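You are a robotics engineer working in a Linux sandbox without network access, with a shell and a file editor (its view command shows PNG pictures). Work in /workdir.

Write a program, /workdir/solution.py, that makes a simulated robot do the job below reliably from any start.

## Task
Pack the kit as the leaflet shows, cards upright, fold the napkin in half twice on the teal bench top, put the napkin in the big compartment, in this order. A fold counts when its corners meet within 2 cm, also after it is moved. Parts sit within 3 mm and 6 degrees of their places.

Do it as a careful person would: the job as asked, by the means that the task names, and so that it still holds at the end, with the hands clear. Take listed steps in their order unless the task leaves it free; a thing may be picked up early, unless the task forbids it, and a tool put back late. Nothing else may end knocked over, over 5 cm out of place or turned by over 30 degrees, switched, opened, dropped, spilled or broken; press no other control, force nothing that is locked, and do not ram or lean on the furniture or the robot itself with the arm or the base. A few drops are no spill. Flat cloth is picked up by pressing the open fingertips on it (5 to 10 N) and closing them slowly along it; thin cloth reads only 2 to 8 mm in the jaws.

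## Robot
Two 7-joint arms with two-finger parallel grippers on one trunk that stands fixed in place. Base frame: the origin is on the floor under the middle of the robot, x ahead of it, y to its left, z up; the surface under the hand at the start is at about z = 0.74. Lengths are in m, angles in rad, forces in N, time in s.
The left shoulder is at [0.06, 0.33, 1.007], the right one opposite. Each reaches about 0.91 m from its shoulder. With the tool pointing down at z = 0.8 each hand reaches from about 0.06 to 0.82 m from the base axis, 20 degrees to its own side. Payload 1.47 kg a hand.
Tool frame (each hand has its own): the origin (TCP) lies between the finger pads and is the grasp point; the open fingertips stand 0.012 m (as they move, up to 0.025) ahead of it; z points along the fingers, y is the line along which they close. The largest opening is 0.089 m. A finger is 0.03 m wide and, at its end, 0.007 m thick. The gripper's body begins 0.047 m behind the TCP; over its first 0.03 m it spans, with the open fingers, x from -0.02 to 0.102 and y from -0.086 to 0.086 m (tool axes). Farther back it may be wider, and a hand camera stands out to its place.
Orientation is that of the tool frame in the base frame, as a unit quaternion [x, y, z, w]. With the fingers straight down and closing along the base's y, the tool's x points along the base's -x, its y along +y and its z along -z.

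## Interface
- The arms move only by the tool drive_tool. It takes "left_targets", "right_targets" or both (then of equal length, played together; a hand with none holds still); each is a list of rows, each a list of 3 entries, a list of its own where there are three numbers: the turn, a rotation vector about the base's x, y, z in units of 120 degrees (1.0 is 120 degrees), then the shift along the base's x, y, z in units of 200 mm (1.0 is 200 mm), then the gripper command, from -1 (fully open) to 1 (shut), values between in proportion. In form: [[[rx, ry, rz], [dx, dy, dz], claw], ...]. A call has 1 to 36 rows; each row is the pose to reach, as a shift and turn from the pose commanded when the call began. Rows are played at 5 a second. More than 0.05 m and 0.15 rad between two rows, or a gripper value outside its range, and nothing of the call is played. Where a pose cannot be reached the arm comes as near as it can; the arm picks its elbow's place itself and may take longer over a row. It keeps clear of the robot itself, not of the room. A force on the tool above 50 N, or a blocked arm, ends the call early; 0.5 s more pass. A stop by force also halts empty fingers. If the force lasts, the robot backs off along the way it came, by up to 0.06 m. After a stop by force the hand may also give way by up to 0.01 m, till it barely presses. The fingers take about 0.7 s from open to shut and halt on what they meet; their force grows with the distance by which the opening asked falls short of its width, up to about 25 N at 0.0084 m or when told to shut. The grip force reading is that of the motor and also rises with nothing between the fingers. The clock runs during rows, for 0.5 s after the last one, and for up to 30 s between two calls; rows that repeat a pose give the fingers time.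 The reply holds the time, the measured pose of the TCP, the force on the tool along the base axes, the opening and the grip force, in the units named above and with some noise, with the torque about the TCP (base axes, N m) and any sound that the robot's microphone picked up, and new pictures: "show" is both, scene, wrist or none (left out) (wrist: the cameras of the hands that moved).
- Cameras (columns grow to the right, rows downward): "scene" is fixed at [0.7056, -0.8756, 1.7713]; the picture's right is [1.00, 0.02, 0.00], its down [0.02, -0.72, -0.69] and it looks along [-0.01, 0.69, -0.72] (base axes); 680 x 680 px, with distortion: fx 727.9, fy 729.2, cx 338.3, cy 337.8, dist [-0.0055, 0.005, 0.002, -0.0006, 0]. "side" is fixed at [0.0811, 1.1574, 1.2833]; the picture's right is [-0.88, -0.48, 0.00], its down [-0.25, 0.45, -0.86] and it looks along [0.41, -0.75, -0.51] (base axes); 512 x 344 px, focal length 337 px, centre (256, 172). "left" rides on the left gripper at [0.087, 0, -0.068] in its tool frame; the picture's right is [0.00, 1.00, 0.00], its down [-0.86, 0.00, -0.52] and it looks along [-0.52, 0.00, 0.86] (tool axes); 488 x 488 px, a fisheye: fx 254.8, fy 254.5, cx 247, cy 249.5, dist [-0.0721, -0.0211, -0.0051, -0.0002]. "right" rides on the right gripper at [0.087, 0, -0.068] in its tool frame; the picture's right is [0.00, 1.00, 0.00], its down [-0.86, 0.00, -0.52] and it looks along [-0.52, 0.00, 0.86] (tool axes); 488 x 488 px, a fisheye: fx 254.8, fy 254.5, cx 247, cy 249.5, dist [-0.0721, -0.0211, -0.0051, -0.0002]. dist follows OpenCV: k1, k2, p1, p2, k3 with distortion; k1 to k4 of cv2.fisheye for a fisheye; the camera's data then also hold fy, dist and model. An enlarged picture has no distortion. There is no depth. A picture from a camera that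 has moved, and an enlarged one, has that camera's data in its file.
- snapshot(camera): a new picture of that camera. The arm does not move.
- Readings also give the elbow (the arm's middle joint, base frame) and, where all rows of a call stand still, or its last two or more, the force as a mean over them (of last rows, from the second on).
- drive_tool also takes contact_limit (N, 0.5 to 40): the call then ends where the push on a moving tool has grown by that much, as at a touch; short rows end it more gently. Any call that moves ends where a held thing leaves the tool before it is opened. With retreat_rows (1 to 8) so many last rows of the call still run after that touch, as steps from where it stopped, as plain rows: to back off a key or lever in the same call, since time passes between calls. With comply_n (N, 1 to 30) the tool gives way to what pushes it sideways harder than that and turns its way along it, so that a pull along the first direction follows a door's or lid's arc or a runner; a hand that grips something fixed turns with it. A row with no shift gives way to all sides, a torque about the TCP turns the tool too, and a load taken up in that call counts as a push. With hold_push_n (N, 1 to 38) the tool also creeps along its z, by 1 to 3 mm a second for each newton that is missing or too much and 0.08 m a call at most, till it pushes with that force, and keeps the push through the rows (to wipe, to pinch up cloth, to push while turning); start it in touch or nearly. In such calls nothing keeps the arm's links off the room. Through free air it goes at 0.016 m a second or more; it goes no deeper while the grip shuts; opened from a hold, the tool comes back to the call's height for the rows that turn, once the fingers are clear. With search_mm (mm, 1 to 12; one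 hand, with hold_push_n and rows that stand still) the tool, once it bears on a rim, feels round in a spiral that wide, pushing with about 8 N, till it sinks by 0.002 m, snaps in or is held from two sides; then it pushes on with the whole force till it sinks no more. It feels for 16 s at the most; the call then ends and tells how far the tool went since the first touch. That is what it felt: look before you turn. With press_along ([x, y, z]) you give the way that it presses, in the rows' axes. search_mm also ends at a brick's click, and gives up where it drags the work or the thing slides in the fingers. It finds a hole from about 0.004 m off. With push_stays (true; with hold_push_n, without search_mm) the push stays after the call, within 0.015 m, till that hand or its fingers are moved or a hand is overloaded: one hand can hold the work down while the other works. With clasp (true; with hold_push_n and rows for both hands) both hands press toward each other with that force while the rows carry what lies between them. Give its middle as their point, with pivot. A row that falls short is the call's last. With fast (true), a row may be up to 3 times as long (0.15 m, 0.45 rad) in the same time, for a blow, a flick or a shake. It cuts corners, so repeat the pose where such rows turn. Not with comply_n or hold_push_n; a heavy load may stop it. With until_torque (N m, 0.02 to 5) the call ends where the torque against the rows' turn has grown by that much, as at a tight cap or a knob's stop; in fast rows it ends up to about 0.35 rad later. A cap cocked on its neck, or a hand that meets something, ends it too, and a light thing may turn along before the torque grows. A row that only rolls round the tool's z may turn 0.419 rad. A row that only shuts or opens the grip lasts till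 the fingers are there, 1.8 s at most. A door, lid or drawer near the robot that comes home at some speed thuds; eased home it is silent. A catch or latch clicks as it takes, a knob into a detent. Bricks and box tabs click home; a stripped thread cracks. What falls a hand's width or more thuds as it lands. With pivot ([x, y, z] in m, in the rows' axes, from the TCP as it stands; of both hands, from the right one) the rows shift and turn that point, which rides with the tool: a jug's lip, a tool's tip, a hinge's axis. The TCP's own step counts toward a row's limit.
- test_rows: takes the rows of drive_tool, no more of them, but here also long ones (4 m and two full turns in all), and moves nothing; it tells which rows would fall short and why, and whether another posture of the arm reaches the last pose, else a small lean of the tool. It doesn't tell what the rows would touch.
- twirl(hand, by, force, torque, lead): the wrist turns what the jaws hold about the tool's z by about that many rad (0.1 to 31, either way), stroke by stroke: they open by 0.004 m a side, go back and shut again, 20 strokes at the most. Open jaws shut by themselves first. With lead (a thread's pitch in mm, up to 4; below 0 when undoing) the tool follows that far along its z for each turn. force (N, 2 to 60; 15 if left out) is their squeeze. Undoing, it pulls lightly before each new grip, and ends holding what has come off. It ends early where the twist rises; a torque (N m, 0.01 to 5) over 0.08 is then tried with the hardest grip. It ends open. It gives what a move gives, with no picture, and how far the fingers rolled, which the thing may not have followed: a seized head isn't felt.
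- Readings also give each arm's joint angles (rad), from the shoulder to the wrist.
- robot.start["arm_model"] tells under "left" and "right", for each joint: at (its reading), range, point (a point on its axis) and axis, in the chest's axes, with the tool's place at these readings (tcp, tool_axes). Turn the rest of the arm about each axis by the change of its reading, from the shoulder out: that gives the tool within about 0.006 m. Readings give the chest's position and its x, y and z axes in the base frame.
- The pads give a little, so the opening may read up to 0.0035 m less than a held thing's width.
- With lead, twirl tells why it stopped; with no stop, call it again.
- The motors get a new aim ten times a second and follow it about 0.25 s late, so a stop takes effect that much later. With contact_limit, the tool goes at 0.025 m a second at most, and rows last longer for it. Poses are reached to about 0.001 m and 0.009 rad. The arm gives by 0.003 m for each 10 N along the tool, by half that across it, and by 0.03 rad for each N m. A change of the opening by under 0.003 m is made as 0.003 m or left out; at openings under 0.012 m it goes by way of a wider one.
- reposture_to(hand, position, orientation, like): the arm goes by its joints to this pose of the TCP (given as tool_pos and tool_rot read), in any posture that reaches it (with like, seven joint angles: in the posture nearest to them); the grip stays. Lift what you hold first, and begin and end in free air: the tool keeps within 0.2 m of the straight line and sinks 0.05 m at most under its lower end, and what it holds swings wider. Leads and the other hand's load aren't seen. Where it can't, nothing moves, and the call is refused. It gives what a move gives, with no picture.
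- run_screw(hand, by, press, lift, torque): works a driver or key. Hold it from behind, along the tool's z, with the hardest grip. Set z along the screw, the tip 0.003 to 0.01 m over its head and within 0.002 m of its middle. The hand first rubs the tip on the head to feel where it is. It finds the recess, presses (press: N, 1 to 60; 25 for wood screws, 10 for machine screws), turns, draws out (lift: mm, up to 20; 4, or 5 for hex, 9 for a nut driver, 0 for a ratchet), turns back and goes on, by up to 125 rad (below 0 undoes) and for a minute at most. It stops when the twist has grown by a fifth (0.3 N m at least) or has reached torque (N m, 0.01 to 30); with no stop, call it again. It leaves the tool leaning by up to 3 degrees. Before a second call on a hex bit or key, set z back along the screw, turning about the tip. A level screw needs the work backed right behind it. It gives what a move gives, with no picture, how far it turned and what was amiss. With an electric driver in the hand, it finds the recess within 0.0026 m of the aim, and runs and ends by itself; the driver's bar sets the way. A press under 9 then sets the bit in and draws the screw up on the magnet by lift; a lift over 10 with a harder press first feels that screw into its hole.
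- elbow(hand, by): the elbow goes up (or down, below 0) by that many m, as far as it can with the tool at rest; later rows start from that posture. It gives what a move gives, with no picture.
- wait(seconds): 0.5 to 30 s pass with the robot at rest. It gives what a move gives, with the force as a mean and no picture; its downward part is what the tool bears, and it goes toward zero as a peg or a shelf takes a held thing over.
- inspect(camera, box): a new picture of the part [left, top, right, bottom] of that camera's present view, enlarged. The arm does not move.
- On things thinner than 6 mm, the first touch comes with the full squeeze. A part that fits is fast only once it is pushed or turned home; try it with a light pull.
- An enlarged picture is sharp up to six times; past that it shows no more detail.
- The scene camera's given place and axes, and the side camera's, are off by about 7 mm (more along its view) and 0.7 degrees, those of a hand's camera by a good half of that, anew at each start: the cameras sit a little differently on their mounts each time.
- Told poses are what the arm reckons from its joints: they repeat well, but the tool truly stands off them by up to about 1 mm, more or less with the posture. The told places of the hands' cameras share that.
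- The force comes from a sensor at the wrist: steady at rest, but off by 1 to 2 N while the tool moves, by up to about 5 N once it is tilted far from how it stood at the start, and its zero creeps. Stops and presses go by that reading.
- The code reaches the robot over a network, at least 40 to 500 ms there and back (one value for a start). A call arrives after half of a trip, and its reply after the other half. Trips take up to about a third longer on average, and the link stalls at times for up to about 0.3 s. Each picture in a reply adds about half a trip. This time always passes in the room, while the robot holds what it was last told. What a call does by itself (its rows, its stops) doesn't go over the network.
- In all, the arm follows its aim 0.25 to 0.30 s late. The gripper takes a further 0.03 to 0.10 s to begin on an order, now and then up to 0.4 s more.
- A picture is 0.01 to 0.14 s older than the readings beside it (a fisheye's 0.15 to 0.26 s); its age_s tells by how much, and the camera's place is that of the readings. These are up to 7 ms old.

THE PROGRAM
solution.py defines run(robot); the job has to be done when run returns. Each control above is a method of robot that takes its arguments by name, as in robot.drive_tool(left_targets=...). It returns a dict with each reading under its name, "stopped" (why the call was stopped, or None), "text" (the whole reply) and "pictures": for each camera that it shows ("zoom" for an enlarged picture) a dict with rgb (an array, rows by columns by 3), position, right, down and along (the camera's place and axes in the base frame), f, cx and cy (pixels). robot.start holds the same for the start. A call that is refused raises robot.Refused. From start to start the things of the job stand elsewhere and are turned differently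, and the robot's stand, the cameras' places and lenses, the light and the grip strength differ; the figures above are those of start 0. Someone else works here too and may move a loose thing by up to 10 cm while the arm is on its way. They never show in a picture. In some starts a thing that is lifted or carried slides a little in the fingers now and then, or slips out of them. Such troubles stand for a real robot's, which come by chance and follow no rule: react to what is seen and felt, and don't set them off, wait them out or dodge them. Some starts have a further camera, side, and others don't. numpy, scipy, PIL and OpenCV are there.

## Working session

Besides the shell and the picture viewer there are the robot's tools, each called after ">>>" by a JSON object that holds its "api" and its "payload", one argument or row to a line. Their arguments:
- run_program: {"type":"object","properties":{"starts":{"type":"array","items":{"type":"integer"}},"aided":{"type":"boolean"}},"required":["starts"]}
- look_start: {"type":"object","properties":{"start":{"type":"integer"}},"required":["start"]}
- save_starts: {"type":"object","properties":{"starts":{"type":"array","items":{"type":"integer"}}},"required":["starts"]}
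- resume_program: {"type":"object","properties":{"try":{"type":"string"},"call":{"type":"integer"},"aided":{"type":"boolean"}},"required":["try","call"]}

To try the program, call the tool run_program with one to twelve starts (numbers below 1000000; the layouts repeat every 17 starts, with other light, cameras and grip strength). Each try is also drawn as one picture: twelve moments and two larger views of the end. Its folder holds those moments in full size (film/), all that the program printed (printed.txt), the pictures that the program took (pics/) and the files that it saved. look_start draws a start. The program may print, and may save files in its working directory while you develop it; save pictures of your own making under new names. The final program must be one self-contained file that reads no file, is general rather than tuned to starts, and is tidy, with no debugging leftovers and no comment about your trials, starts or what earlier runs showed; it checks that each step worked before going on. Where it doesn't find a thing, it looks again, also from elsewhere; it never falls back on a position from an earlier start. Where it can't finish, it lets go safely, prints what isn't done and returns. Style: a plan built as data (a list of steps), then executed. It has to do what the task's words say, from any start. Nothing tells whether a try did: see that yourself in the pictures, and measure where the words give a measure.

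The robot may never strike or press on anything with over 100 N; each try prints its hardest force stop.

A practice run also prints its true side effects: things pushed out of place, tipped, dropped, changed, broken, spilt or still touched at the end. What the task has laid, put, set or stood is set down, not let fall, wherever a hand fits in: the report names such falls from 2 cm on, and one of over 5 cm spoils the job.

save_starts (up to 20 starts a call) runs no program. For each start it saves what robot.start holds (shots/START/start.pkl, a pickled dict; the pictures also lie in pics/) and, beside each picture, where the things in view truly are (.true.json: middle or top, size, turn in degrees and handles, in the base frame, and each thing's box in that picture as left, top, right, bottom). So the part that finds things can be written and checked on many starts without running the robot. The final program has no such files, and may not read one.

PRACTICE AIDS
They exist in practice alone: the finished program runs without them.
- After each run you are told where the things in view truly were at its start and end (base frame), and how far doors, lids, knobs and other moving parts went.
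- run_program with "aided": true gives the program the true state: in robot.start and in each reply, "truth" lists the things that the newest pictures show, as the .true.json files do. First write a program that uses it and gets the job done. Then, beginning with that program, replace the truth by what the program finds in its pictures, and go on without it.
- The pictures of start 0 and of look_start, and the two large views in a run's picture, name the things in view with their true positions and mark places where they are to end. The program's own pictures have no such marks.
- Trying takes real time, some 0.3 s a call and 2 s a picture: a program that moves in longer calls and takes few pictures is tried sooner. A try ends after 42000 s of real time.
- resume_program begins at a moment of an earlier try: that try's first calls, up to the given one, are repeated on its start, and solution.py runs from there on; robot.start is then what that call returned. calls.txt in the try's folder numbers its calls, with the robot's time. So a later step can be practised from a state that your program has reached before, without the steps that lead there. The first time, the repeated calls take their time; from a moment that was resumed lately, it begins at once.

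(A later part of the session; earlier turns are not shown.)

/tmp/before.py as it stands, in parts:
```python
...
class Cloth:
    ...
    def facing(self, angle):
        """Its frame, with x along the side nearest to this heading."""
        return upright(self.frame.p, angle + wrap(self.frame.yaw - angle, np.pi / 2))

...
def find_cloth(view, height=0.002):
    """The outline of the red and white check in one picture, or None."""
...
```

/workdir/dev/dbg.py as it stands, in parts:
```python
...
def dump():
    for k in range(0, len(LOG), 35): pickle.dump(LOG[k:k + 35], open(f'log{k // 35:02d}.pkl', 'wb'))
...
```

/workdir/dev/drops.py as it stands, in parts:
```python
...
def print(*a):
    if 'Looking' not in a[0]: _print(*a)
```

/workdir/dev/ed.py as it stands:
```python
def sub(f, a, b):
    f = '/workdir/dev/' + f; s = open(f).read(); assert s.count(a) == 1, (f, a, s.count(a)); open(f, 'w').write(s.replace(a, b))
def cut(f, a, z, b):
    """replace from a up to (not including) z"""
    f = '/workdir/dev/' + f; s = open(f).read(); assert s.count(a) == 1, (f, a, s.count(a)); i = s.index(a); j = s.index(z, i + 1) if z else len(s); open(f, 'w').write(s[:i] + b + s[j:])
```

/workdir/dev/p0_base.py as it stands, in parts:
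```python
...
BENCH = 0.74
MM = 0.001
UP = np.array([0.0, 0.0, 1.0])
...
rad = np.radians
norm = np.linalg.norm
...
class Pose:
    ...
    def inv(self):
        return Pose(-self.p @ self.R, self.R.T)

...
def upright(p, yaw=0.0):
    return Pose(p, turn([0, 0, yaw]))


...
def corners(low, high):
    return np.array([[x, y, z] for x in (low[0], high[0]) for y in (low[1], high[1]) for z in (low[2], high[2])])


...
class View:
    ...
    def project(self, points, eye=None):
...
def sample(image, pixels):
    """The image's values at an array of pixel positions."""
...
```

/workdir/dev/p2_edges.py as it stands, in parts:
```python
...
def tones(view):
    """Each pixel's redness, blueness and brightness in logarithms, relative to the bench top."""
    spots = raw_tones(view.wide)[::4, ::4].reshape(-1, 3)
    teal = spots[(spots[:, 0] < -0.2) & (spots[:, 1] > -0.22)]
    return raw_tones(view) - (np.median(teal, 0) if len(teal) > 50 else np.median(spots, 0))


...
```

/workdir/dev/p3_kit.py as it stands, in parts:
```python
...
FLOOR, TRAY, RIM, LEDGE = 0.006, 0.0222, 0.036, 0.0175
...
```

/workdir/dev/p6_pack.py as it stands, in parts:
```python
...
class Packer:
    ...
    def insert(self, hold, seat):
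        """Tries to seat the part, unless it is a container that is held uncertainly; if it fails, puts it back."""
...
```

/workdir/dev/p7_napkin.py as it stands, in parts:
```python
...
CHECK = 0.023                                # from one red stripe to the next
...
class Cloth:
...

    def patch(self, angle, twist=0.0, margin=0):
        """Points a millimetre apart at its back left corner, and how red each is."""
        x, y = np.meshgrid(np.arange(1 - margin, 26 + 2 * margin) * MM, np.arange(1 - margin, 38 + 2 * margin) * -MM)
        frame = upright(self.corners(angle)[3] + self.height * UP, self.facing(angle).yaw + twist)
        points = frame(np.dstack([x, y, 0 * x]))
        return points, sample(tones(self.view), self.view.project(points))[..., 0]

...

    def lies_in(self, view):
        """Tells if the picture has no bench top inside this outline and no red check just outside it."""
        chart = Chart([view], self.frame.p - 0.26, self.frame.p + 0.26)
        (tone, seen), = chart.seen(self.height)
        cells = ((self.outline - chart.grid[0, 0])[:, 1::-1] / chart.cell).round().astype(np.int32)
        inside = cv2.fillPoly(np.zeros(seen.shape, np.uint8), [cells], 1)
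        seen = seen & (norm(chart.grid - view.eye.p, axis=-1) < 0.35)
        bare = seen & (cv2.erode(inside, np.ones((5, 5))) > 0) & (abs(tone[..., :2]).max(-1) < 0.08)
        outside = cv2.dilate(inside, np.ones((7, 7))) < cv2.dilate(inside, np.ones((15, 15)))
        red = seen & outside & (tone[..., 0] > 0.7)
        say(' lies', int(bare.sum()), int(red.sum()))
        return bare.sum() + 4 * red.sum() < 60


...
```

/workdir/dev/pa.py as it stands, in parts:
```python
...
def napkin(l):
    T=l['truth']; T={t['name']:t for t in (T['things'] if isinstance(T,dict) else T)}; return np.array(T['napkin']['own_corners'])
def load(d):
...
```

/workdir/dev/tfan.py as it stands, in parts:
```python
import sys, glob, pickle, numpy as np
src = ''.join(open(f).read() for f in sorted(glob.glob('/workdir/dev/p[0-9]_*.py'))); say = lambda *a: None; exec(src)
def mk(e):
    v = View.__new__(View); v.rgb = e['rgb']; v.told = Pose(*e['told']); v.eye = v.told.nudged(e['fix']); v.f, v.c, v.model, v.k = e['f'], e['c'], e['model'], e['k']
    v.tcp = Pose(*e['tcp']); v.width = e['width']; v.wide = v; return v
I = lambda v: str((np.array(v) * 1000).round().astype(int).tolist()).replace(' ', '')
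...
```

```bash
cd /workdir && cat dev/dbg.py; grep -n "def \|^class " dev/p1_hand.py; ls runs 2>/dev/null | tail -3; ls | head -30
```

```text
# ---- dev only
import pickle
LOG = []
TAG = ['']
_look = Hand.look
def look(self, *a, **k):
    v = _look(self, *a, **k)
    import sys
    LOG.append(dict(rgb=v.rgb, tag=TAG[0] or sys._getframe(1).f_code.co_name, hand=self.name, told=(v.told.p, v.told.R), tcp=(v.tcp.p, v.tcp.R), f=v.f, c=v.c, model=v.model, k=v.k,
                    width=v.width, fix=self.fix.copy(), truth=self.rig.reading.get('truth'), joints=self.read('joint angles'), meas=(self.pose.p, self.pose.R), clock=self.rig.reading.get('clock')))
    return v
Hand.look = look
def dump():
    for k in range(0, len(LOG), 35): pickle.dump(LOG[k:k + 35], open(f'log{k // 35:02d}.pkl', 'wb'))
def things(r): return {t['name']: t for t in (r['truth']['things'] if isinstance(r['truth'], dict) else r['truth'])}
np.set_printoptions(precision=4, suppress=True, linewidth=160)
3:def claw_for(width):
7:def easing(count):
12:def between(start, goals, pace, arm=0.2):
23:def row(start, pose, claw):
27:class Hand:
30:    def __init__(self, rig, name):
42:    def read(self, what):
46:    def pose(self):
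50:    def width(self):
53:    def play(self, poses, claws=None, **options):
56:    def move(self, *goals, pace=0.045, hold=0, **options):
59:    def route(self, goal, height=None):
68:    def travel(self, stations, pace=0.045):
82:    def go(self, goal, hold=0):
87:    def rise(self):
91:    def wound(self):
95:    def unwind(self, goal):
104:    def grip(self, width):
108:    def reposture(self, pose):
120:    def park(self):
124:    def look(self, points=None, pad=5):
141:class Rig:
144:    def __init__(self, robot):
148:    def other(self, hand):
151:    def note(self, reply):
155:    def play(self, paths, claws, **options):
177:    def move(self, goals, pace=0.045, hold=0, **options):
186:    def go(self, goals, hold=0):
190:    def grip(self, hands, width, rows=2):
194:    def carry(self, grips, frames):
198:    def wake(self):
202:    def withdraw(self):
116_start142
116_start143
116_start144
__pycache__
b.sh
bak
dev
f.sh
pics
r.sh
runs
shots
solution.py
start0
tools_montage.py
```

```bash
cd /workdir && cat > /tmp/v1.py <<'E'
import sys, glob, pickle, numpy as np, cv2
from PIL import Image
ims=[]
for d in sorted(glob.glob('/workdir/runs/116_start*'))[:3]:
    L = sum([pickle.load(open(f, 'rb')) for f in sorted(glob.glob(d + '/log*.pkl'))], [])
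    r=[e for e in L if e['tag']=='rect']
    ims.append(cv2.resize(np.asarray(r[0]['rgb']).astype(np.uint8),(420,420),interpolation=cv2.INTER_AREA))
Image.fromarray(np.hstack(ims)).save('/tmp/m1.png')
E
python3 /tmp/v1.py; sed -n 124,140p dev/p1_hand.py; grep -n "def tones" -A14 dev/p0_base.py dev/p2_edges.py dev/p3_kit.py| head -30; grep -n "class Chart" -A22 dev/p*_*.py | cut -d- -f3- | head -40
```

```text
    def look(self, points=None, pad=5):
        """A new picture from this hand: the whole fisheye, or enlarged round the points."""
        if points is None:
            data = self.rig.note(self.robot.snapshot(camera=self.name))['pictures'][self.name]
        else:
            pixels = self.wide.project(points, (self.pose @ self.mount).nudged(self.fix))
            middle = np.clip((pixels.min(0) + pixels.max(0)) / 2, 60, 428)
            half = np.clip(np.ptp(pixels, axis=0).max() / 2 + pad, 30, 150)
            box = np.clip([middle - half, middle + half], 0, 488).ravel().astype(int).tolist()
            data = self.rig.note(self.robot.inspect(camera=self.name, box=box))['pictures']['zoom']
        view = View(data, self.width)
        view.tcp = view.told @ self.mount.inv()
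        view.eye = view.told.nudged(self.fix)
        self.wide = view.wide = view if points is None else self.wide
        return view


dev/p2_edges.py:133:def tones(view):
dev/p2_edges.py-134-    """Each pixel's redness, blueness and brightness in logarithms, relative to the bench top."""
dev/p2_edges.py-135-    spots = raw_tones(view.wide)[::4, ::4].reshape(-1, 3)
dev/p2_edges.py-136-    teal = spots[(spots[:, 0] < -0.2) & (spots[:, 1] > -0.22)]
dev/p2_edges.py-137-    return raw_tones(view) - (np.median(teal, 0) if len(teal) > 50 else np.median(spots, 0))
dev/p2_edges.py-138-
dev/p2_edges.py-139-
dev/p2_edges.py-140-def likeness(tone, colour):
dev/p2_edges.py-141-    """From 0 to 1, how well the tones agree with a colour given as ranges."""
dev/p2_edges.py-142-    low, high = np.moveaxis(colour, -1, 0)
dev/p2_edges.py-143-    return np.exp(-((np.maximum(0, np.maximum(low - tone, tone - high)) / [0.07, 0.07, 0.14]) ** 2).sum(-1))
dev/p2_edges.py-144-
dev/p2_edges.py-145-
dev/p2_edges.py-146-class Chart:
dev/p2_edges.py-147-    """What several views show over a part of the bench, as maps at chosen heights."""
dev/p2_edges.py:146:class Chart:
    """What several views show over a part of the bench, as maps at chosen heights."""

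    def __init__(self, views, low, high, cell=0.003):
        self.cell = cell
        xs, ys = (np.arange(low[k], high[k], cell) for k in (0, 1))
        self.grid = np.stack([*np.meshgrid(xs, ys, indexing='ij'), np.full((len(xs), len(ys)), BENCH)], -1)
        self.views = [(view, tones(view), gripper_mask(view)) for view in views]
        self.layers = {}

    def seen(self, height):
        """For each view, the tones of the cells at this height and which cells it shows."""
        if height not in self.layers:
            self.layers[height] = []
            for view, tone, mask in self.views:
                pixels = view.project(self.grid + height * UP)
                seen = view.inside(pixels) & (sample(mask, pixels) == 0)
                self.layers[height].append((sample(tone, pixels), seen))
        return self.layers[height]

    def layer(self, height, colour):
        """How much the views agree that each cell at this height has the colour."""
        votes = sum(likeness(tone, colour) * seen for tone, seen in self.seen(height))
```

View /tmp/m1.png

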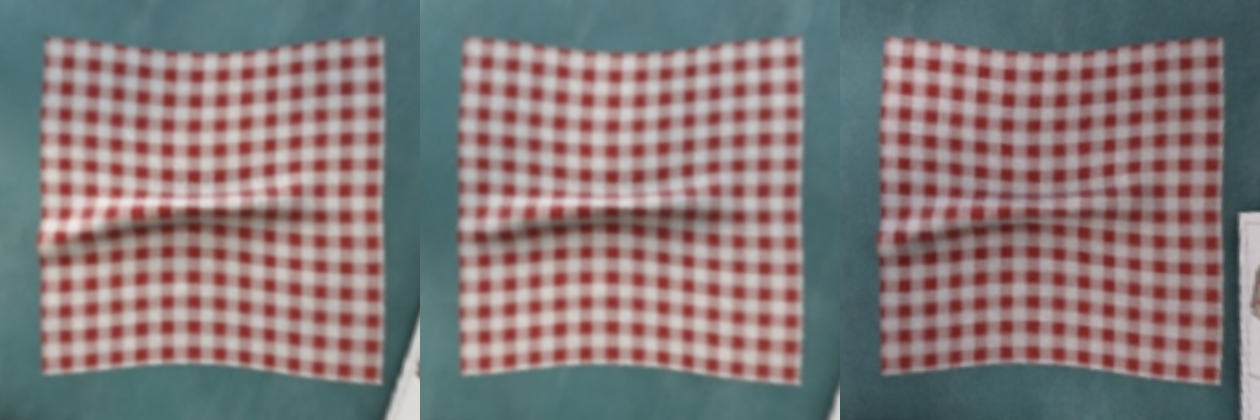

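```bash
cd /workdir && cat > dev/mkz.py <<'E'
# collects (first view, wide view, zoom, true corners) -> /tmp/z.pkl
import sys, glob, pickle, numpy as np
out = []
for d in sorted(sum([glob.glob(f'/workdir/runs/{r}_start*') for r in sys.argv[1:]], [])):
    L = sum([pickle.load(open(f, 'rb')) for f in sorted(glob.glob(d + '/log*.pkl'))], []); first = wide = None
    for k, e in enumerate(L):
        if e['tag'] not in ('see', 'z', 'loose_corners') or not e.get('truth'): continue
        T = {t['name']: t for t in (e['truth']['things'] if isinstance(e['truth'], dict) else e['truth'])}
        if 'napkin' not in T: continue
        c = np.array(T['napkin']['own_corners']); D = np.linalg.norm(c - c[:, None], axis=-1)
        e = dict(e, truth=None, corners=c, run=d.split('/')[-1], n=k)
        if np.sort(D.ravel())[4] > 0.2 and first is None: first = e
        if e['tag'] == 'see': wide = e
        elif D.max() < 0.07: out.append((first, wide, e))
pickle.dump(out, open('/tmp/z.pkl', 'wb')); print(len(out))
E
python3 dev/mkz.py 115 116
cat > /tmp/v2.py <<'E'
import sys; sys.path.insert(0,'/workdir/dev')
from tfan import *
from PIL import Image
Z=pickle.load(open('/tmp/z.pkl','rb')); ims=[]
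for first,wide,e in Z[3::12][:12]:
    c=e['corners']; level = FLOOR * (c[:, 2].min() > BENCH + 0.004)
    w=mk(wide); z=mk(e); z.wide=w
    cl=find_cloth(w, level+0.002); f=cl.facing(0); o=f.inv()(cl.outline)
    t=f.inv()(c); m=t.mean(0)
    x,y=np.meshgrid(m[0]+np.arange(-30,50,.25)*MM, m[1]-np.arange(-30,50,.25)*MM)
    im=sample(z.rgb, z.project(f(np.dstack([x,y,0*x+cl.height])))).astype(np.uint8).copy()
    for k,name in zip([1,2,3,0],'1234'):
        p=(int((t[k,0]-m[0]+.03)*4000), int((m[1]-t[k,1]+.03)*4000)); cv2.circle(im,p,2,(255,255,0),-1); cv2.putText(im,name,(p[0]-12,p[1]-3),0,.45,(255,255,0),1)
    ims.append(im)
    print(e['run'],e['n'],z.rgb.shape, I(c[[1,2,3,0],2]-BENCH-level), I(f.inv()(z.eye.p)))
Image.fromarray(np.vstack([np.hstack(ims[i:i+4]) for i in range(0,12,4)])).save('/tmp/m1.png')
E
python3 /tmp/v2.py
```

```text
160
115_start137 40 (488, 488, 3) [2,2,1,1] [5,0,291]
115_start138 36 (488, 488, 3) [3,3,1,1] [0,3,288]
115_start139 33 (488, 488, 3) [4,3,1,1] [-1,0,276]
115_start140 25 (488, 488, 3) [3,2,1,1] [26,1,278]
115_start140 63 (488, 488, 3) [4,5,2,1] [-9,-9,277]
115_start141 64 (488, 488, 3) [3,3,1,1] [0,1,283]
115_start142 62 (488, 488, 3) [4,3,1,1] [2,6,287]
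115_start143 58 (488, 488, 3) [5,8,1,1] [5,-1,278]
115_start144 52 (488, 488, 3) [4,3,1,1] [5,6,281]
116_start138 31 (488, 488, 3) [2,1,1,1] [34,3,288]
116_start139 47 (488, 488, 3) [1,3,1,1] [4,4,277]
116_start141 40 (488, 488, 3) [1,2,2,1] [-1,1,284]
```

View /tmp/m1.png

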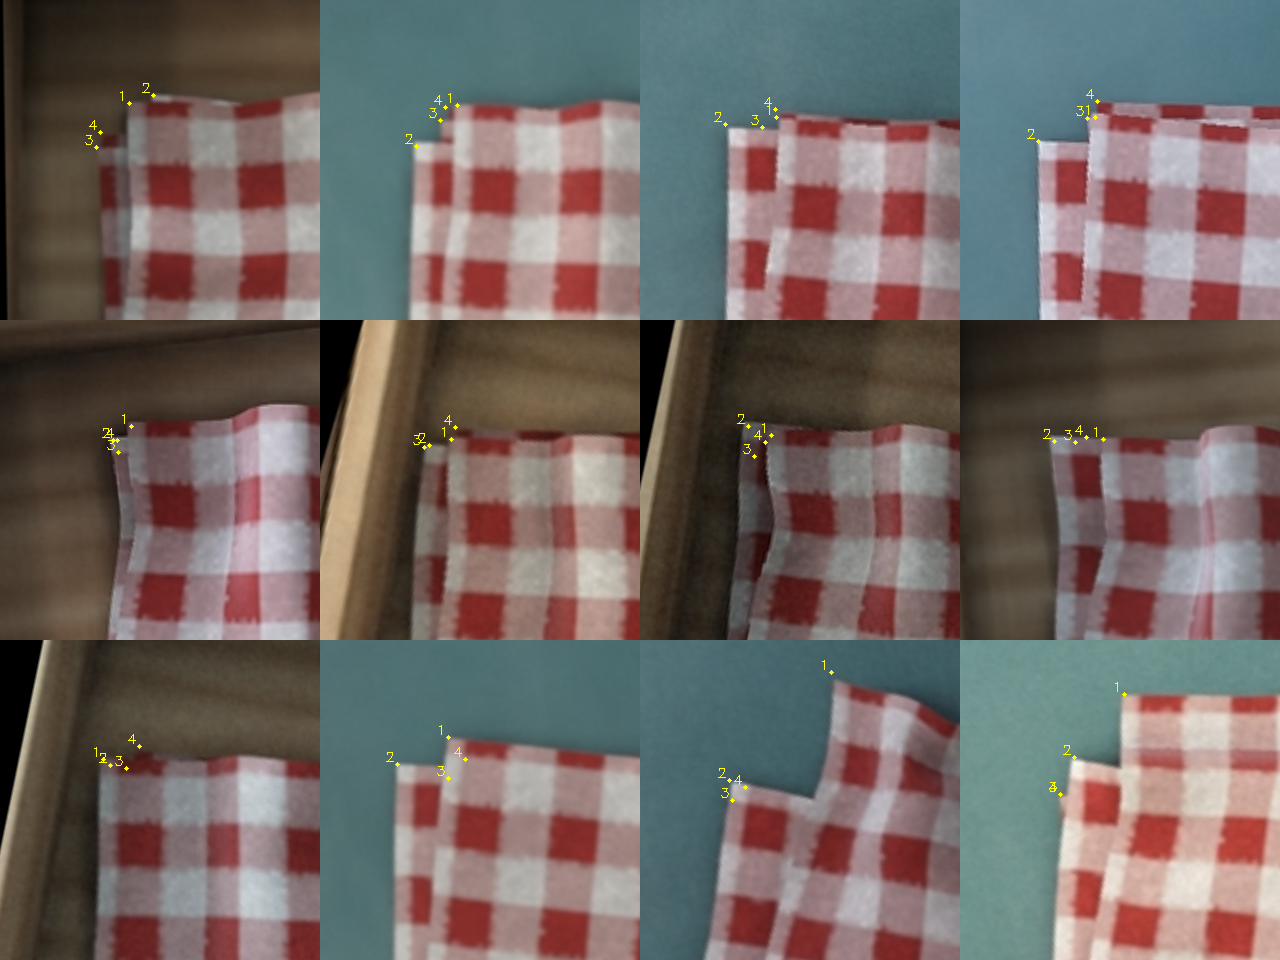

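```bash
cd /workdir && for k in y30 w40 nip; do grep -h "W $k" runs/116_start*/said.txt | cut -c5-130; done; grep -h " W 1" runs/115_start*/said.txt | grep "t0" | cut -c5-150
```

```text
W y30 2 L1L2 [[10,13],[9,12]] by [-9,-12] moved [[-8,-9],[0,0]] all [0,3] MAX 17
W y30 2 L1L2 [[10,14],[17,11]] by [-14,-11] moved [[-17,-5],[-10,-4]] all [-3,1] MAX 13
W y30 2 L1L2 [[8,11],[-16,-7]] by [14,7] moved [[9,10],[13,7]] all [10,4] MAX 29
W y30 2 L1L2 [[-3,-6],[-16,-11]] by [14,11] moved [[14,10],[2,1]] all [0,-4] MAX 28
W y30 2 L1L2 [[19,19],[-10,2]] by [10,-2] moved [[1,0],[2,4]] all [5,-4] MAX 32
W y30 2 L1L2 [[4,6],[-13,-14]] by [13,14] moved [[14,17],[18,23]] all [2,-2] MAX 30
W y30 2 L1L2 [[11,8],[13,13]] by [-13,-13] moved [[-10,-6],[-1,0]] all [-7,-3] MAX 18
W y30 2 L1L2 [[-2,8],[5,16]] by [-5,-14] moved [[-1,-16],[1,-1]] all [-1,2] MAX 25
W y30 2 L1L2 [[-1,11],[11,23]] by [-11,-14] moved [[-3,-17],[-7,-12]] all [-3,4] MAX 19
W y30 2 L1L2 [[-8,2],[15,15]] by [-14,-14] moved [[-3,-5],[-10,-4]] all [-14,-11] MAX 23
W w40 2 L1L2 [[1,12],[4,9]] by [-4,-9] moved [[-2,-3],[5,3]] all [-2,0] MAX 18
W w40 3 L1L2 [[-3,12],[-12,5]] by [12,-5] moved [[12,4],[25,3]] all [2,2] MAX 20
W w40 2 L1L2 [[-8,15],[4,12]] by [-4,-12] moved [[-4,2],[2,0]] all [-4,-7] MAX 27
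W w40 2 L1L2 [[-2,-1],[-15,-6]] by [14,6] moved [[13,7],[1,0]] all [2,0] MAX 28
W w40 2 L1L2 [[15,23],[-3,0]] by [-12,-12] moved [[6,9],[0,3]] all [-6,-12] MAX 40
W w40 2 L1L2 [[23,30],[-2,3]] by [-12,-12] moved [[-20,-12],[-7,-2]] all [8,2] MAX 21
W w40 3 L1L2 [[6,7],[-10,-8]] by [10,8] moved [[6,4],[9,13]] all [-2,2] MAX 19
W w40 2 L1L2 [[6,19],[1,6]] by [12,12] moved [[29,26],[16,12]] all [-13,-5] MAX 57
W w40 2 L1L2 [[3,12],[6,9]] by [-6,-9] moved [[0,0],[5,7]] all [-2,0] MAX 21
W w40 2 L1L2 [[28,19],[12,12]] by [-12,-12] moved [[-12,-5],[5,4]] all [-1,-2] MAX 26
W w40 2 L1L2 [[0,6],[2,16]] by [-2,-14] moved [[0,-15],[4,6]] all [-2,-1] MAX 32
W w40 2 L1L2 [[20,14],[4,7]] by [-4,-7] moved [[-3,-2],[13,8]] all [0,0] MAX 23
W w40 3 L1L2 [[-6,6],[2,11]] by [-2,-11] moved [[5,-9],[10,-6]] all [-6,-2] MAX 17
W nip 0 L1L2 [[2,4],[8,12]] by [-8,-12] moved [[-1,7],[-4,-3]] all [3,5] MAX 14
W nip 0 L1L2 [[-2,8],[-15,1]] by [14,-1] moved [[-1,4],[3,4]] all [-2,0] MAX 16
W nip 0 L1L2 [[-6,10],[7,7]] by [-7,-7] moved [[-1,6],[-2,4]] all [3,3] MAX 19
W nip 0 L1L2 [[10,5],[-14,-10]] by [14,10] moved [[-4,2],[3,2]] all [-2,3] MAX 23
W nip 0 L1L2 [[19,20],[-9,6]] by [9,-6] moved [[-12,-4],[0,2]] all [7,8] MAX 19
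W nip 0 L1L2 [[16,25],[3,9]] by [-3,-9] moved [[-9,-7],[-2,-4]] all [7,11] MAX 20
W nip 0 L1L2 [[2,2],[11,13]] by [-11,-13] moved [[2,9],[-5,-4]] all [3,4] MAX 16
W nip 0 L1L2 [[-4,-6],[4,12]] by [-4,-12] moved [[4,11],[-1,4]] all [1,3] MAX 18
W nip 0 L1L2 [[-12,-2],[6,11]] by [-6,-11] moved [[6,8],[-4,1]] all [-3,2] MAX 13
W 1 o30 f6 t0 w40 from [[13,0,1],[6,-7,-3]] by [-6,-11] moved [[-6,2,0,1],[-11,-7,-6,-6]] MAX 23
W 1 o30 f6 t0 w40 from [[-10,-5,-3],[-9,-3,0]] by [-1,3] moved [[2,2,2,2],[2,1,1,1]] MAX 14
W 1 o30 f6 t0 w40 from [[2,4,-6],[0,4,0]] by [-3,3] moved [[-5,-6,-7,-6],[2,1,0,-2]] MAX 11
W 1 o30 f6 t0 w40 from [[1,2,-7],[-1,2,-4]] by [-5,-1] moved [[-7,-6,-6,-5],[-3,-3,-3,-2]] MAX 9
W 1 o30 f6 t0 w40 from [[2,3,-5],[-1,2,-3]] by [-3,0] moved [[-6,-7,-6,-1],[-2,-2,-2,0]] MAX 4
W 1 o30 f6 t0 w40 from [[-14,-12,-9],[-2,-5,0]] by [-10,-3] moved [[-9,-8,-1,-1],[-5,-4,-2,-2]] MAX 13
W 1 o30 f6 t0 w40 from [[-2,0,3],[1,4,9]] by [3,10] moved [[2,-8,-5,-4],[9,5,3,4]] MAX 12
W 1 o30 f6 t0 w40 from [[-8,-9,-1],[-3,-5,0]] by [-3,-2] moved [[-4,-8,-5,0],[-4,-4,-3,-1]] MAX 16
W 1 o30 f6 t0 w40 from [[-13,-1,-1],[-3,-1,3]] by [5,3] moved [[5,8,2,2],[4,5,2,1]] MAX 10
W 1 o30 f6 t0 w40 from [[-13,-6,-3],[-9,0,5]] by [0,9] moved [[0,1,0,0],[8,10,4,4]] MAX 13
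W 1 o30 f6 t0 w40 from [[-6,-4,-1],[3,-3,0]] by [-12,-12] moved [[-10,-3,-2,-2],[-12,-9,-8,-8]] MAX 8
W 1 o30 f6 t0 w40 from [[-10,-10,-4],[-6,-10,-5]] by [-6,-9] moved [[-4,1,1,1],[-8,-3,-3,-3]] MAX 7
W 1 o30 f6 t0 w40 from [[-10,-10,-8],[-4,-8,-6]] by [-9,-9] moved [[-7,0,-1,-1],[-6,-3,-2,-2]] MAX 6
W 1 o30 f6 t0 w40 from [[-5,2,5],[3,-1,1]] by [8,-1] moved [[8,4,3,2],[0,-3,-1,-1]] MAX 10
W 1 o30 f6 t0 w40 from [[-4,-3,-1],[-4,-5,1]] by [12,12] moved [[12,4,4,4],[12,7,6,5]] MAX 15
```

```bash
cd /workdir && sed -n 1,16p dev/p0_base.py; grep -n "def gripper_mask" -A12 dev/p*_*.py | cut -d- -f3-; grep -n "def raw_tones" -A6 dev/p2_edges.py; grep -n "def sample" -A8 dev/p*_*.py | cut -d- -f3-; grep -n "def tips_at" -A8 dev/p*_*.py | cut -d- -f3-; grep -n "^FLOOR\|^BAY\|^RIM\|^BENCH\|^FINGER" dev/p*_*.py; grep -n "def fingertip" -A5 dev/p0_base.py;  grep -n "def hand_shape\|def hand_points\|def finger" dev/p*_*.py
```

```text
"""Packs the pickling kit as its leaflet shows, folds the napkin twice and lays it in the big compartment.

Everything is found with the hand cameras, which are first calibrated on the box. make_plan lists the steps.
"""
from functools import cached_property, lru_cache
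from itertools import product

import cv2
import numpy as np
from scipy.spatial import cKDTree
from scipy.spatial.transform import Rotation

HANDS = ('left', 'right')
BENCH = 0.74
MM = 0.001
UP = np.array([0.0, 0.0, 1.0])
dev/p2_edges.py:19:def gripper_mask(view):
    """The pixels that the hand's own fingers and body may cover."""
    half = view.width / 2
    tip = fingertip(view.width) + 0.0015
    lumps = [corners([-0.04, -0.05, -0.09], [0.022, 0.05, -0.042])]
    for side in (-1, 1):
        lumps += [corners([-0.0165, half - 0.001, tip - 0.04], [0.0165, half + 0.0082, tip]) * [1, side, 1],
                  corners([-0.012, half, tip - 0.05], [0.012, half + 0.014, tip - 0.018]) * [1, side, 1],
                  corners([-0.02, half - 0.002, -0.06], [0.02, half + 0.03, tip - 0.036]) * [1, side, 1]]
    return cover(view, [view.tcp(lump) for lump in lumps])


def fingertip(width):
127:def raw_tones(view):
128-    logs = np.log(cv2.GaussianBlur(view.rgb.astype(np.float32), (0, 0), 0.7) + 10)
129-    return np.dstack([logs[..., 0] - logs[..., 1], logs[..., 2] - logs[..., 1], logs.mean(2)])
130-
131-
132-@lru_cache(maxsize=12)
133-def tones(view):
dev/p0_base.py:161:def sample(image, pixels):
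    """The image's values at an array of pixel positions."""
    flat = np.clip(pixels, -9, 9000).reshape(-1, 2).astype(np.float32)
    count = len(flat)
    flat = np.concatenate([flat, np.zeros((-count % 1024 or 1024, 2), np.float32)]).reshape(-1, 1024, 2)
    values = cv2.remap(image, flat, None, cv2.INTER_LINEAR)
    return values.reshape(-1, *image.shape[2:])[:count].reshape(*pixels.shape[:-1], *image.shape[2:])


dev/p2_edges.py:36:def tips_at(point, yaw, tilt, width):
    """The tool pose that has the fingertips just on this point."""
    pose = tool(point, yaw, tilt)
    return pose + (0.015 * abs(np.sin(tilt)) * UP - fingertip(width) * pose.R[:, 2])


def cover(view, lumps, mask=None):
    """Marks the pixels covered by convex lumps, each given by its corners."""
    mask = np.zeros(view.rgb.shape[:2], np.uint8) if mask is None else mask
dev/p0_base.py:14:BENCH = 0.74
dev/p3_kit.py:28:FLOOR, TRAY, RIM, LEDGE = 0.006, 0.0222, 0.036, 0.0175
dev/p3_kit.py:35:BAY = np.array([-0.055, 0.0, FLOOR])                            # the middle of the big compartment
dev/p2_edges.py:31:def fingertip(width):
dev/p3_kit.py:72:def finger_rows(width):
```

```bash
cd /workdir/dev && cat > /tmp/e.py <<'E'
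from ed import *
cut('p7_napkin.py', "    def patch(self, angle", "    def lies_in(self, view):", '''    def patch(self, angle, view, twist=0.0, margin=0):
        """Points a millimetre apart at its back left corner, and their tones in the picture."""
        x, y = np.meshgrid(np.arange(1 - margin, 26 + 2 * margin) * MM, np.arange(1 - margin, 38 + 2 * margin) * -MM)
        frame = upright(self.corners(angle)[3] + self.height * UP, self.facing(angle).yaw + twist)
        points = frame(np.dstack([x, y, 0 * x]))
        return points, sample(tones(view), view.project(points))

    def top_corner(self, view, pattern):
        """The top layer's loose corner: the outermost place that looks like the pattern, a patch of the open napkin."""
        matches = []
        for twist in rad(np.arange(-15, 16, 5)):
            points, tone = self.patch(0, view, twist, 26)
            scores = cv2.matchTemplate(tone[..., 0], pattern, cv2.TM_CCOEFF_NORMED)
            places = points[:len(scores), :len(scores)].reshape(-1, 3)
            scores = scores.ravel() + 0.09 * places @ self.facing(0).R @ [-1, 1, 0] / CHECK
            matches.append((scores.max(), *places[scores.argmax()]))
        return np.array(max(matches)[1:])

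    def outer_corners(self, view, pattern):
        """The loose corners that show in the outline, in the order of how much their stripes are like the pattern's."""
        points, tone = self.patch(0, view, 0.0, 36)
        white = np.percentile(tone[-40:, -40:, 0], 10)
        cloth = ((tone[..., 1] > -0.13) & (tone[..., 0] > 0.6 * white)).astype(np.uint8)
        _, blobs = cv2.connectedComponents(cv2.morphologyEx(cloth, cv2.MORPH_OPEN, np.ones((3, 3))))
        cloth = blobs == np.median(blobs[-40:, -40:])
        edge = (~np.maximum.accumulate(cloth, 1)).sum(1)
        rows, _ = find_peaks(-edge[:72] - np.arange(72), prominence=2)
        return np.array([points[row, edge[row]] for row in rows if edge[row] < 72])

''')
sub('p0_base.py', "from scipy.spatial import cKDTree\n", "from scipy.signal import find_peaks\nfrom scipy.spatial import cKDTree\n")
E
cat ed.py; cp /tmp/e.py e_.py; python3 e_.py; grep -n "def lies_in" p7_napkin.py
cat > tz.py <<'E'
from tfan import *
from PIL import Image
Z=pickle.load(open('/tmp/z.pkl','rb')); E=[]; ims=[]; cache={}
for first,wide,e in Z:
    c=e['corners'][[1,2,3,0]]; level = FLOOR * (c[:, 2].min() > BENCH + 0.004)
    if e['run'] not in cache: v=mk(first); cache[e['run']]=find_cloth(v).patch(np.pi/2, v)[1][...,0]
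    pat=cache[e['run']]; w=mk(wide); z=mk(e); z.wide=w
    if 'w' in sys.argv: z=w
    cl=find_cloth(w, level+0.002); f=cl.facing(0); t=f.inv()(c)[:,:2]
    top=f.inv()(cl.top_corner(z,pat))[:2]; out=f.inv()(cl.outer_corners(z,pat))[:,:2]; al=np.vstack([top,out])
    near=norm(out[:,None]-t,axis=-1).argmin(1); oe=out-t[near]
    a,b=norm(al-al[:,None],axis=-1).max(), norm(c-c[:,None],axis=-1).max()
    E.append([level>0,*(top-t[0])*1000,*oe.mean(0)*1000,(a-b)*1000])
    if (abs(a-b)>0.004 and max(a,b)>.014) or abs(top-t[0]).max()>.005 or abs(oe).max()>.006:
        print(len(ims), e['run'],e['n'],int(level>0),'true',I(t-t[0]),'top',I(top-t[0]),'out',I(out-t[0]),I([a,b]))
        m=t.mean(0); x,y=np.meshgrid(m[0]+np.arange(-30,50,1/3)*MM, m[1]-np.arange(-30,50,1/3)*MM)
        im=sample(z.rgb, z.project(f(np.dstack([x,y,0*x+cl.height])))).astype(np.uint8).copy(); P=lambda q:(int((q[0]-m[0]+.03)*3000), int((m[1]-q[1]+.03)*3000))
        for k in range(4): p=P(t[k]); cv2.circle(im,p,2,(255,255,0),-1); cv2.putText(im,str(k+1),(p[0]-12,p[1]-3),0,.45,(255,255,0),1)
        for q in out: cv2.circle(im,P(q),3,(0,255,0),1)
        cv2.circle(im,P(top),5,(0,0,255),1); ims.append(im)
E=np.array(E); np.set_printoptions(precision=1, suppress=True)
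for l in (0,1): print(l,(E[:,0]==l).sum(), np.median(E[E[:,0]==l],0)[1:], E[E[:,0]==l].std(0)[1:])
ims=ims[:15]; ims+=[ims[0]*0]*(-len(ims)%5)
Image.fromarray(np.vstack([np.hstack(ims[i:i+5]) for i in range(0,len(ims),5)])).save('/tmp/m1.png')
E
time python3 tz.py | tail -32
```

```text
def sub(f, a, b):
    f = '/workdir/dev/' + f; s = open(f).read(); assert s.count(a) == 1, (f, a, s.count(a)); open(f, 'w').write(s.replace(a, b))
def cut(f, a, z, b):
    """replace from a up to (not including) z"""
    f = '/workdir/dev/' + f; s = open(f).read(); assert s.count(a) == 1, (f, a, s.count(a)); i = s.index(a); j = s.index(z, i + 1) if z else len(s); open(f, 'w').write(s[:i] + b + s[j:])
75:    def lies_in(self, view):
13 116_start137 39 0 true [[0,0],[6,8],[-3,-6],[-2,-2]] top [0,-17] out [[6,7],[-1,1]] [25,17]
14 116_start137 42 0 true [[0,0],[4,-2],[-1,-14],[0,-10]] top [1,0] out [[-1,1]] [2,14]
15 116_start137 45 0 true [[0,0],[10,4],[0,-11],[2,-7]] top [2,0] out [[11,3],[1,0]] [10,18]
16 116_start137 48 0 true [[0,0],[7,6],[-3,-10],[1,-3]] top [2,2] out [[7,5],[-2,1]] [10,19]
17 116_start138 46 0 true [[0,0],[13,-2],[10,-9],[3,-10]] top [-9,-18] out [[0,0]] [20,13]
18 116_start138 49 0 true [[0,0],[12,-4],[11,-15],[5,-16]] top [-8,-22] out [[0,-1]] [23,19]
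19 116_start139 32 0 true [[0,0],[-13,-5],[-1,-1],[5,3]] top [2,-3] out [[0,0],[-13,-6]] [15,20]
20 116_start139 41 0 true [[0,0],[-24,-18],[-9,-13],[-6,-9]] top [-22,-32] out [[2,-1],[-6,-11],[-22,-19]] [39,30]
21 116_start139 44 0 true [[0,0],[-18,-23],[-16,-24],[-14,-21]] top [1,-19] out [[2,-1],[-17,-23]] [29,29]
22 116_start139 47 0 true [[0,0],[-25,-27],[-25,-32],[-22,-29]] top [13,-26] out [[1,-2],[-25,-28]] [38,40]
23 116_start140 36 0 true [[0,0],[-14,-7],[-14,-13],[-11,-10]] top [-1,-14] out [[-1,1],[-15,-6]] [16,19]
24 116_start140 42 0 true [[0,0],[-29,-17],[-22,-21],[-16,-18]] top [-30,-5] out [[0,0],[-30,-17]] [34,34]
25 116_start140 45 0 true [[0,0],[-28,-15],[-22,-22],[-16,-19]] top [-26,-3] out [[-1,-1],[-28,-15]] [30,32]
26 116_start141 40 0 true [[0,0],[-13,-16],[-16,-25],[-16,-25]] top [2,-15] out [[0,0],[-13,-16]] [21,30]
27 116_start141 43 0 true [[0,0],[-5,-13],[-6,-19],[-6,-18]] top [-1,-15] out [[-1,1],[-8,-11]] [16,20]
28 116_start141 46 0 true [[0,0],[-18,-26],[-35,-44],[-35,-43]] top [-2,-2] out [[0,-1],[-18,-27]] [32,57]
29 116_start141 49 0 true [[0,0],[-16,-18],[-21,-31],[-20,-31]] top [-5,-19] out [[-1,-1],[-16,-19]] [23,38]
30 116_start142 37 0 true [[0,0],[9,11],[-2,-3],[-1,-1]] top [1,-15] out [[10,11],[-2,1]] [27,18]
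31 116_start142 40 0 true [[0,0],[3,-3],[-5,-13],[-2,-11]] top [-3,1] out [[-2,2]] [1,16]
32 116_start142 43 0 true [[0,0],[7,3],[-4,-14],[-2,-11]] top [0,1] out [[-2,1]] [2,21]
33 116_start142 46 0 true [[0,0],[7,2],[-3,-14],[-2,-15]] top [0,0] out [[-1,0]] [1,20]
34 116_start142 49 0 true [[0,0],[7,8],[1,-8],[3,-8]] top [1,0] out [[7,7],[-1,1]] [10,17]
35 116_start143 31 0 true [[0,0],[-15,-6],[-29,-21],[-27,-17]] top [0,-1] out [[0,-1],[-15,-8],[-25,-17]] [30,36]
36 116_start143 34 0 true [[0,0],[2,2],[-18,-16],[-14,-12]] top [0,1] out [[0,0],[-14,-13]] [19,26]
37 116_start143 40 0 true [[0,0],[12,13],[-1,-12],[3,-9]] top [2,-19] out [[13,12],[-1,1]] [32,28]
38 116_start143 43 0 true [[0,0],[7,18],[2,4],[5,8]] top [0,-8] out [[5,19],[2,4],[-1,1]] [28,19]
39 116_start143 46 0 true [[0,0],[2,10],[-2,-7],[1,-4]] top [20,7] out [[2,10]] [18,18]
40 116_start143 49 0 true [[0,0],[5,31],[-2,8],[1,11]] top [4,41] out [[6,30]] [11,32]
41 116_start144 28 0 true [[0,0],[-16,-7],[-20,-15],[-19,-13]] top [0,-2] out [[0,0],[-16,-7]] [17,26]
42 116_start144 46 0 true [[0,0],[14,9],[-1,1],[4,6]] top [2,-1] out [[4,5],[0,0]] [6,17]
0 79 [ 0.6 -0.4 -0.  -0.1 -1.4] [6.1 8.9 0.8 0.7 6.2]
1 81 [ 1.2  0.3  0.   0.1 -1.1] [1.2 1.5 0.7 0.7 3.7]
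real	0m53.104s
user	0m50.513s
sys	0m3.518s
```

View /tmp/m1.png

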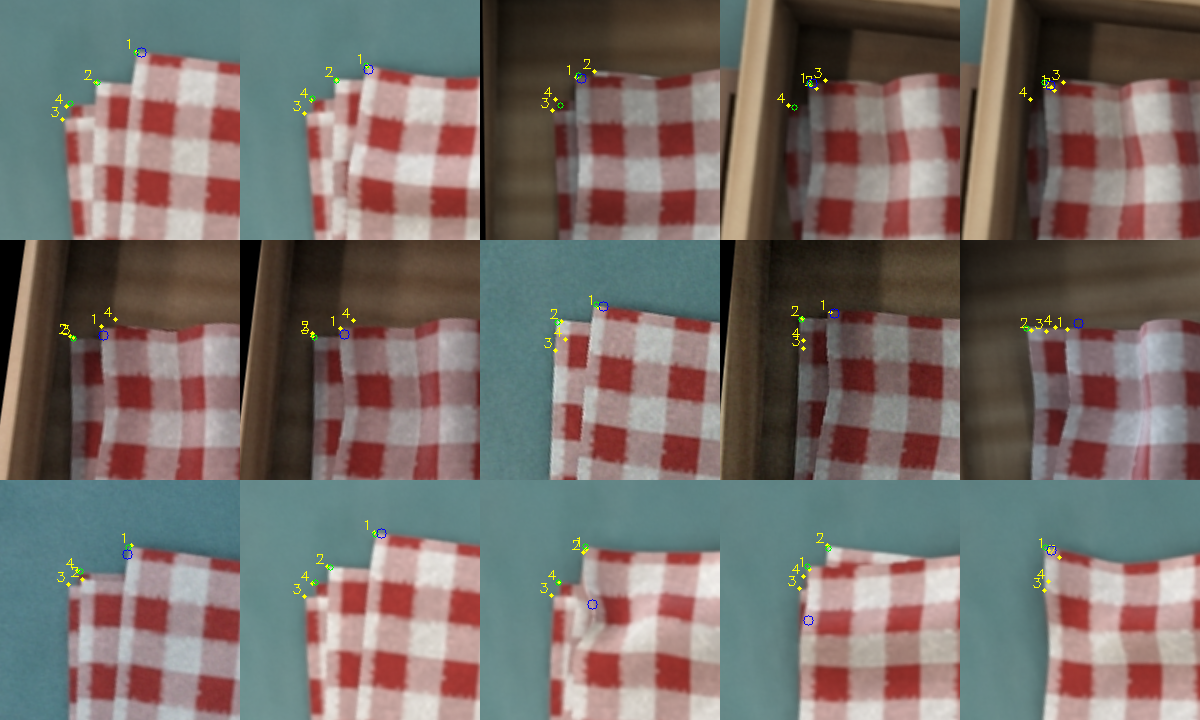

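```bash
cd /workdir/dev && cat > tz2.py <<'E'
from tfan import *
Z=pickle.load(open('/tmp/z.pkl','rb')); cache={}; D=[]
for first,wide,e in Z:
    c=e['corners'][[1,2,3,0]]; level = FLOOR * (c[:, 2].min() > BENCH + 0.004)
    if e['run'] not in cache: v=mk(first); cache[e['run']]=find_cloth(v).patch(np.pi/2, v)[1][...,0]
    w=mk(wide); z=mk(e); z.wide=w
    cl=find_cloth(w, level+0.002); f=cl.facing(0).inv()
    P=lambda a:(f(a[0])[...,:2].astype(np.float32),a[1])
    D.append(dict(run=e['run'],n=e['n'],t=f(c)[:,:2],pat=cache[e['run']],tw=[P(cl.patch(0,z,tw,36)) for tw in rad(np.arange(-15,16,5))],outline=f(cl.outline)[:,:2],level=level))
pickle.dump(D,open('/tmp/zd.pkl','wb'))
E
python3 tz2.py; cat > tz3.py <<'E'
import pickle, numpy as np, cv2
from numpy.linalg import norm
from scipy.signal import find_peaks
D=pickle.load(open('/tmp/zd.pkl','rb')); A=np.array([d['run'][:3]=='115' for d in D])
def top(d,h,w,bonus,tws=range(7),pen=0):
    best=[]
    for k in tws:
        pts,tone=d['tw'][k]; s=cv2.matchTemplate(tone[...,0],d['pat'][:h,:w],cv2.TM_CCOEFF_NORMED); pl=pts[:s.shape[0],:s.shape[1]].reshape(-1,2)
        s=s.ravel()+bonus*pl@[-1,1]/.023-pen*abs(k-3); best.append((s.max(),*pl[s.argmax()]))
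    return np.array(max(best)[1:])
if __name__=='__main__':
  for h,w in ((37,25),(25,25),(25,18),(18,25),(18,18),(15,25),(15,15)):
    o=[]
    for b in (.09,.15,.22):
        e=np.array([norm(top(d,h,w,b)-d['t'][0]) for d in D]); o.append((int((e[A]>.005).sum()),int((e[~A]>.005).sum())))
    print(h,w,o)
  for slope in (None,.45,.35,.28,.2):
    E=[]
    for d in D:
        pts,tone=d['tw'][3]; white=np.percentile(tone[-40:,-40:,0],10)
        cloth=((tone[...,1]>-.13)&(tone[...,0]>.6*white)).astype(np.uint8)
        _,bl=cv2.connectedComponents(cv2.morphologyEx(cloth,cv2.MORPH_OPEN,np.ones((3,3)))); cloth=bl==np.median(bl[-40:,-40:])
        o=pts[:75,:75][cloth[:75,:75]] if slope else d['outline']; s=slope or .45
        al=np.array([d['t'][0],o[np.argsort(o@[-1,s])[-2:]].mean(0),o[np.argsort(o@[-max(s,.35),1])[-2:]].mean(0)])
        E.append((norm(al-al[:,None],axis=-1).max()-norm(d['t']-d['t'][:,None],axis=-1).max())*1000)
    E=np.array(E); print(slope,[(E[m].mean().round(1),int((E[m]<-5).sum()),int((E[m]>4).sum())) for m in (A,~A)])
E
python3 tz3.py
```

```text
37 25 [(0, 18), (7, 25), (83, 49)]
25 25 [(5, 31), (36, 52), (101, 56)]
25 18 [(28, 48), (84, 55), (104, 56)]
18 25 [(23, 19), (74, 53), (103, 56)]
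18 18 [(51, 26), (96, 56), (104, 56)]
15 25 [(40, 41), (74, 50), (99, 55)]
15 15 [(90, 47), (104, 54), (104, 55)]
None [(np.float64(-3.0), 22, 3), (np.float64(-2.4), 13, 2)]
0.45 [(np.float64(-3.1), 19, 0), (np.float64(-3.4), 18, 1)]
0.35 [(np.float64(-1.5), 13, 1), (np.float64(-2.7), 16, 1)]
0.28 [(np.float64(-1.2), 13, 1), (np.float64(-1.8), 13, 1)]
0.2 [(np.float64(-0.7), 10, 3), (np.float64(-0.5), 11, 7)]
```

```bash
cd /workdir && cat > /tmp/w.py <<'E'
import re,glob,numpy as np,collections
R=collections.defaultdict(list)
for f in glob.glob('runs/115_start*/said.txt'):
    for l in open(f):
        m=re.search(r' W (\d) (o\d+ f\d+ t\d+ w\d+) from (\S+) by (\S+) moved (\S+)',l)
        if m:
            fr,by,mv=[np.array(eval(m[k]),float) for k in (3,4,5)]; n=np.linalg.norm(by)
            if n<6: continue
            u=by/n; low=mv[:,2:].mean(1); R[m[1]+m[2]].append((round(n*np.sign(by.sum())),round((mv[:,0]-low)@u),round((mv[:,1]-low)@u),round(low@u)))
for k,v in R.items(): print(k,str(sorted(v)).replace(' ',''))
E
python3 /tmp/w.py
```

```text
1o20 f6 t6 w40 [(-17,3,4,11),(-17,7,2,9),(-17,8,1,10),(-16,8,4,7),(-13,5,2,8),(-13,7,2,2),(-9,5,7,3),(-8,2,0,4),(-7,-1,1,6),(-7,6,0,3),(8,-1,0,7),(9,6,1,4),(13,6,0,7),(13,7,0,3),(17,7,2,7)]
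1o20 f4 t6 w40 [(-17,4,-1,11),(-17,4,3,14),(-17,7,4,9),(-17,11,1,6),(-13,4,-3,3),(-6,5,4,2),(8,5,5,1),(9,0,3,7),(9,7,3,2),(11,5,4,4),(17,4,4,13),(17,8,1,5)]
1o30 f6 t0 w40 [(-17,8,1,7),(-13,7,0,2),(-13,8,0,5),(-11,7,0,2),(-10,9,7,2),(8,5,2,3),(9,4,6,4),(10,7,0,2),(17,10,1,7)]
1o20 f9 t6 w40 [(-17,2,3,11),(-17,4,2,10),(-17,7,6,9),(-15,7,6,8),(-13,6,0,5),(-12,4,2,7),(-7,0,-1,3),(-7,1,0,5),(7,-1,0,6),(11,2,1,9),(17,0,1,13),(17,5,4,2),(17,8,2,9)]
1o20 f6 t6 w52 [(-17,5,1,14),(-17,7,1,9),(-17,8,1,8),(-17,8,8,6),(-6,2,0,6),(8,7,15,1),(17,4,0,14),(17,5,0,12),(17,6,2,11)]
2o30 f6 t0 w40 [(-17,7,1,9)]
2o20 f6 t6 w40 [(-17,4,0,15)]
```

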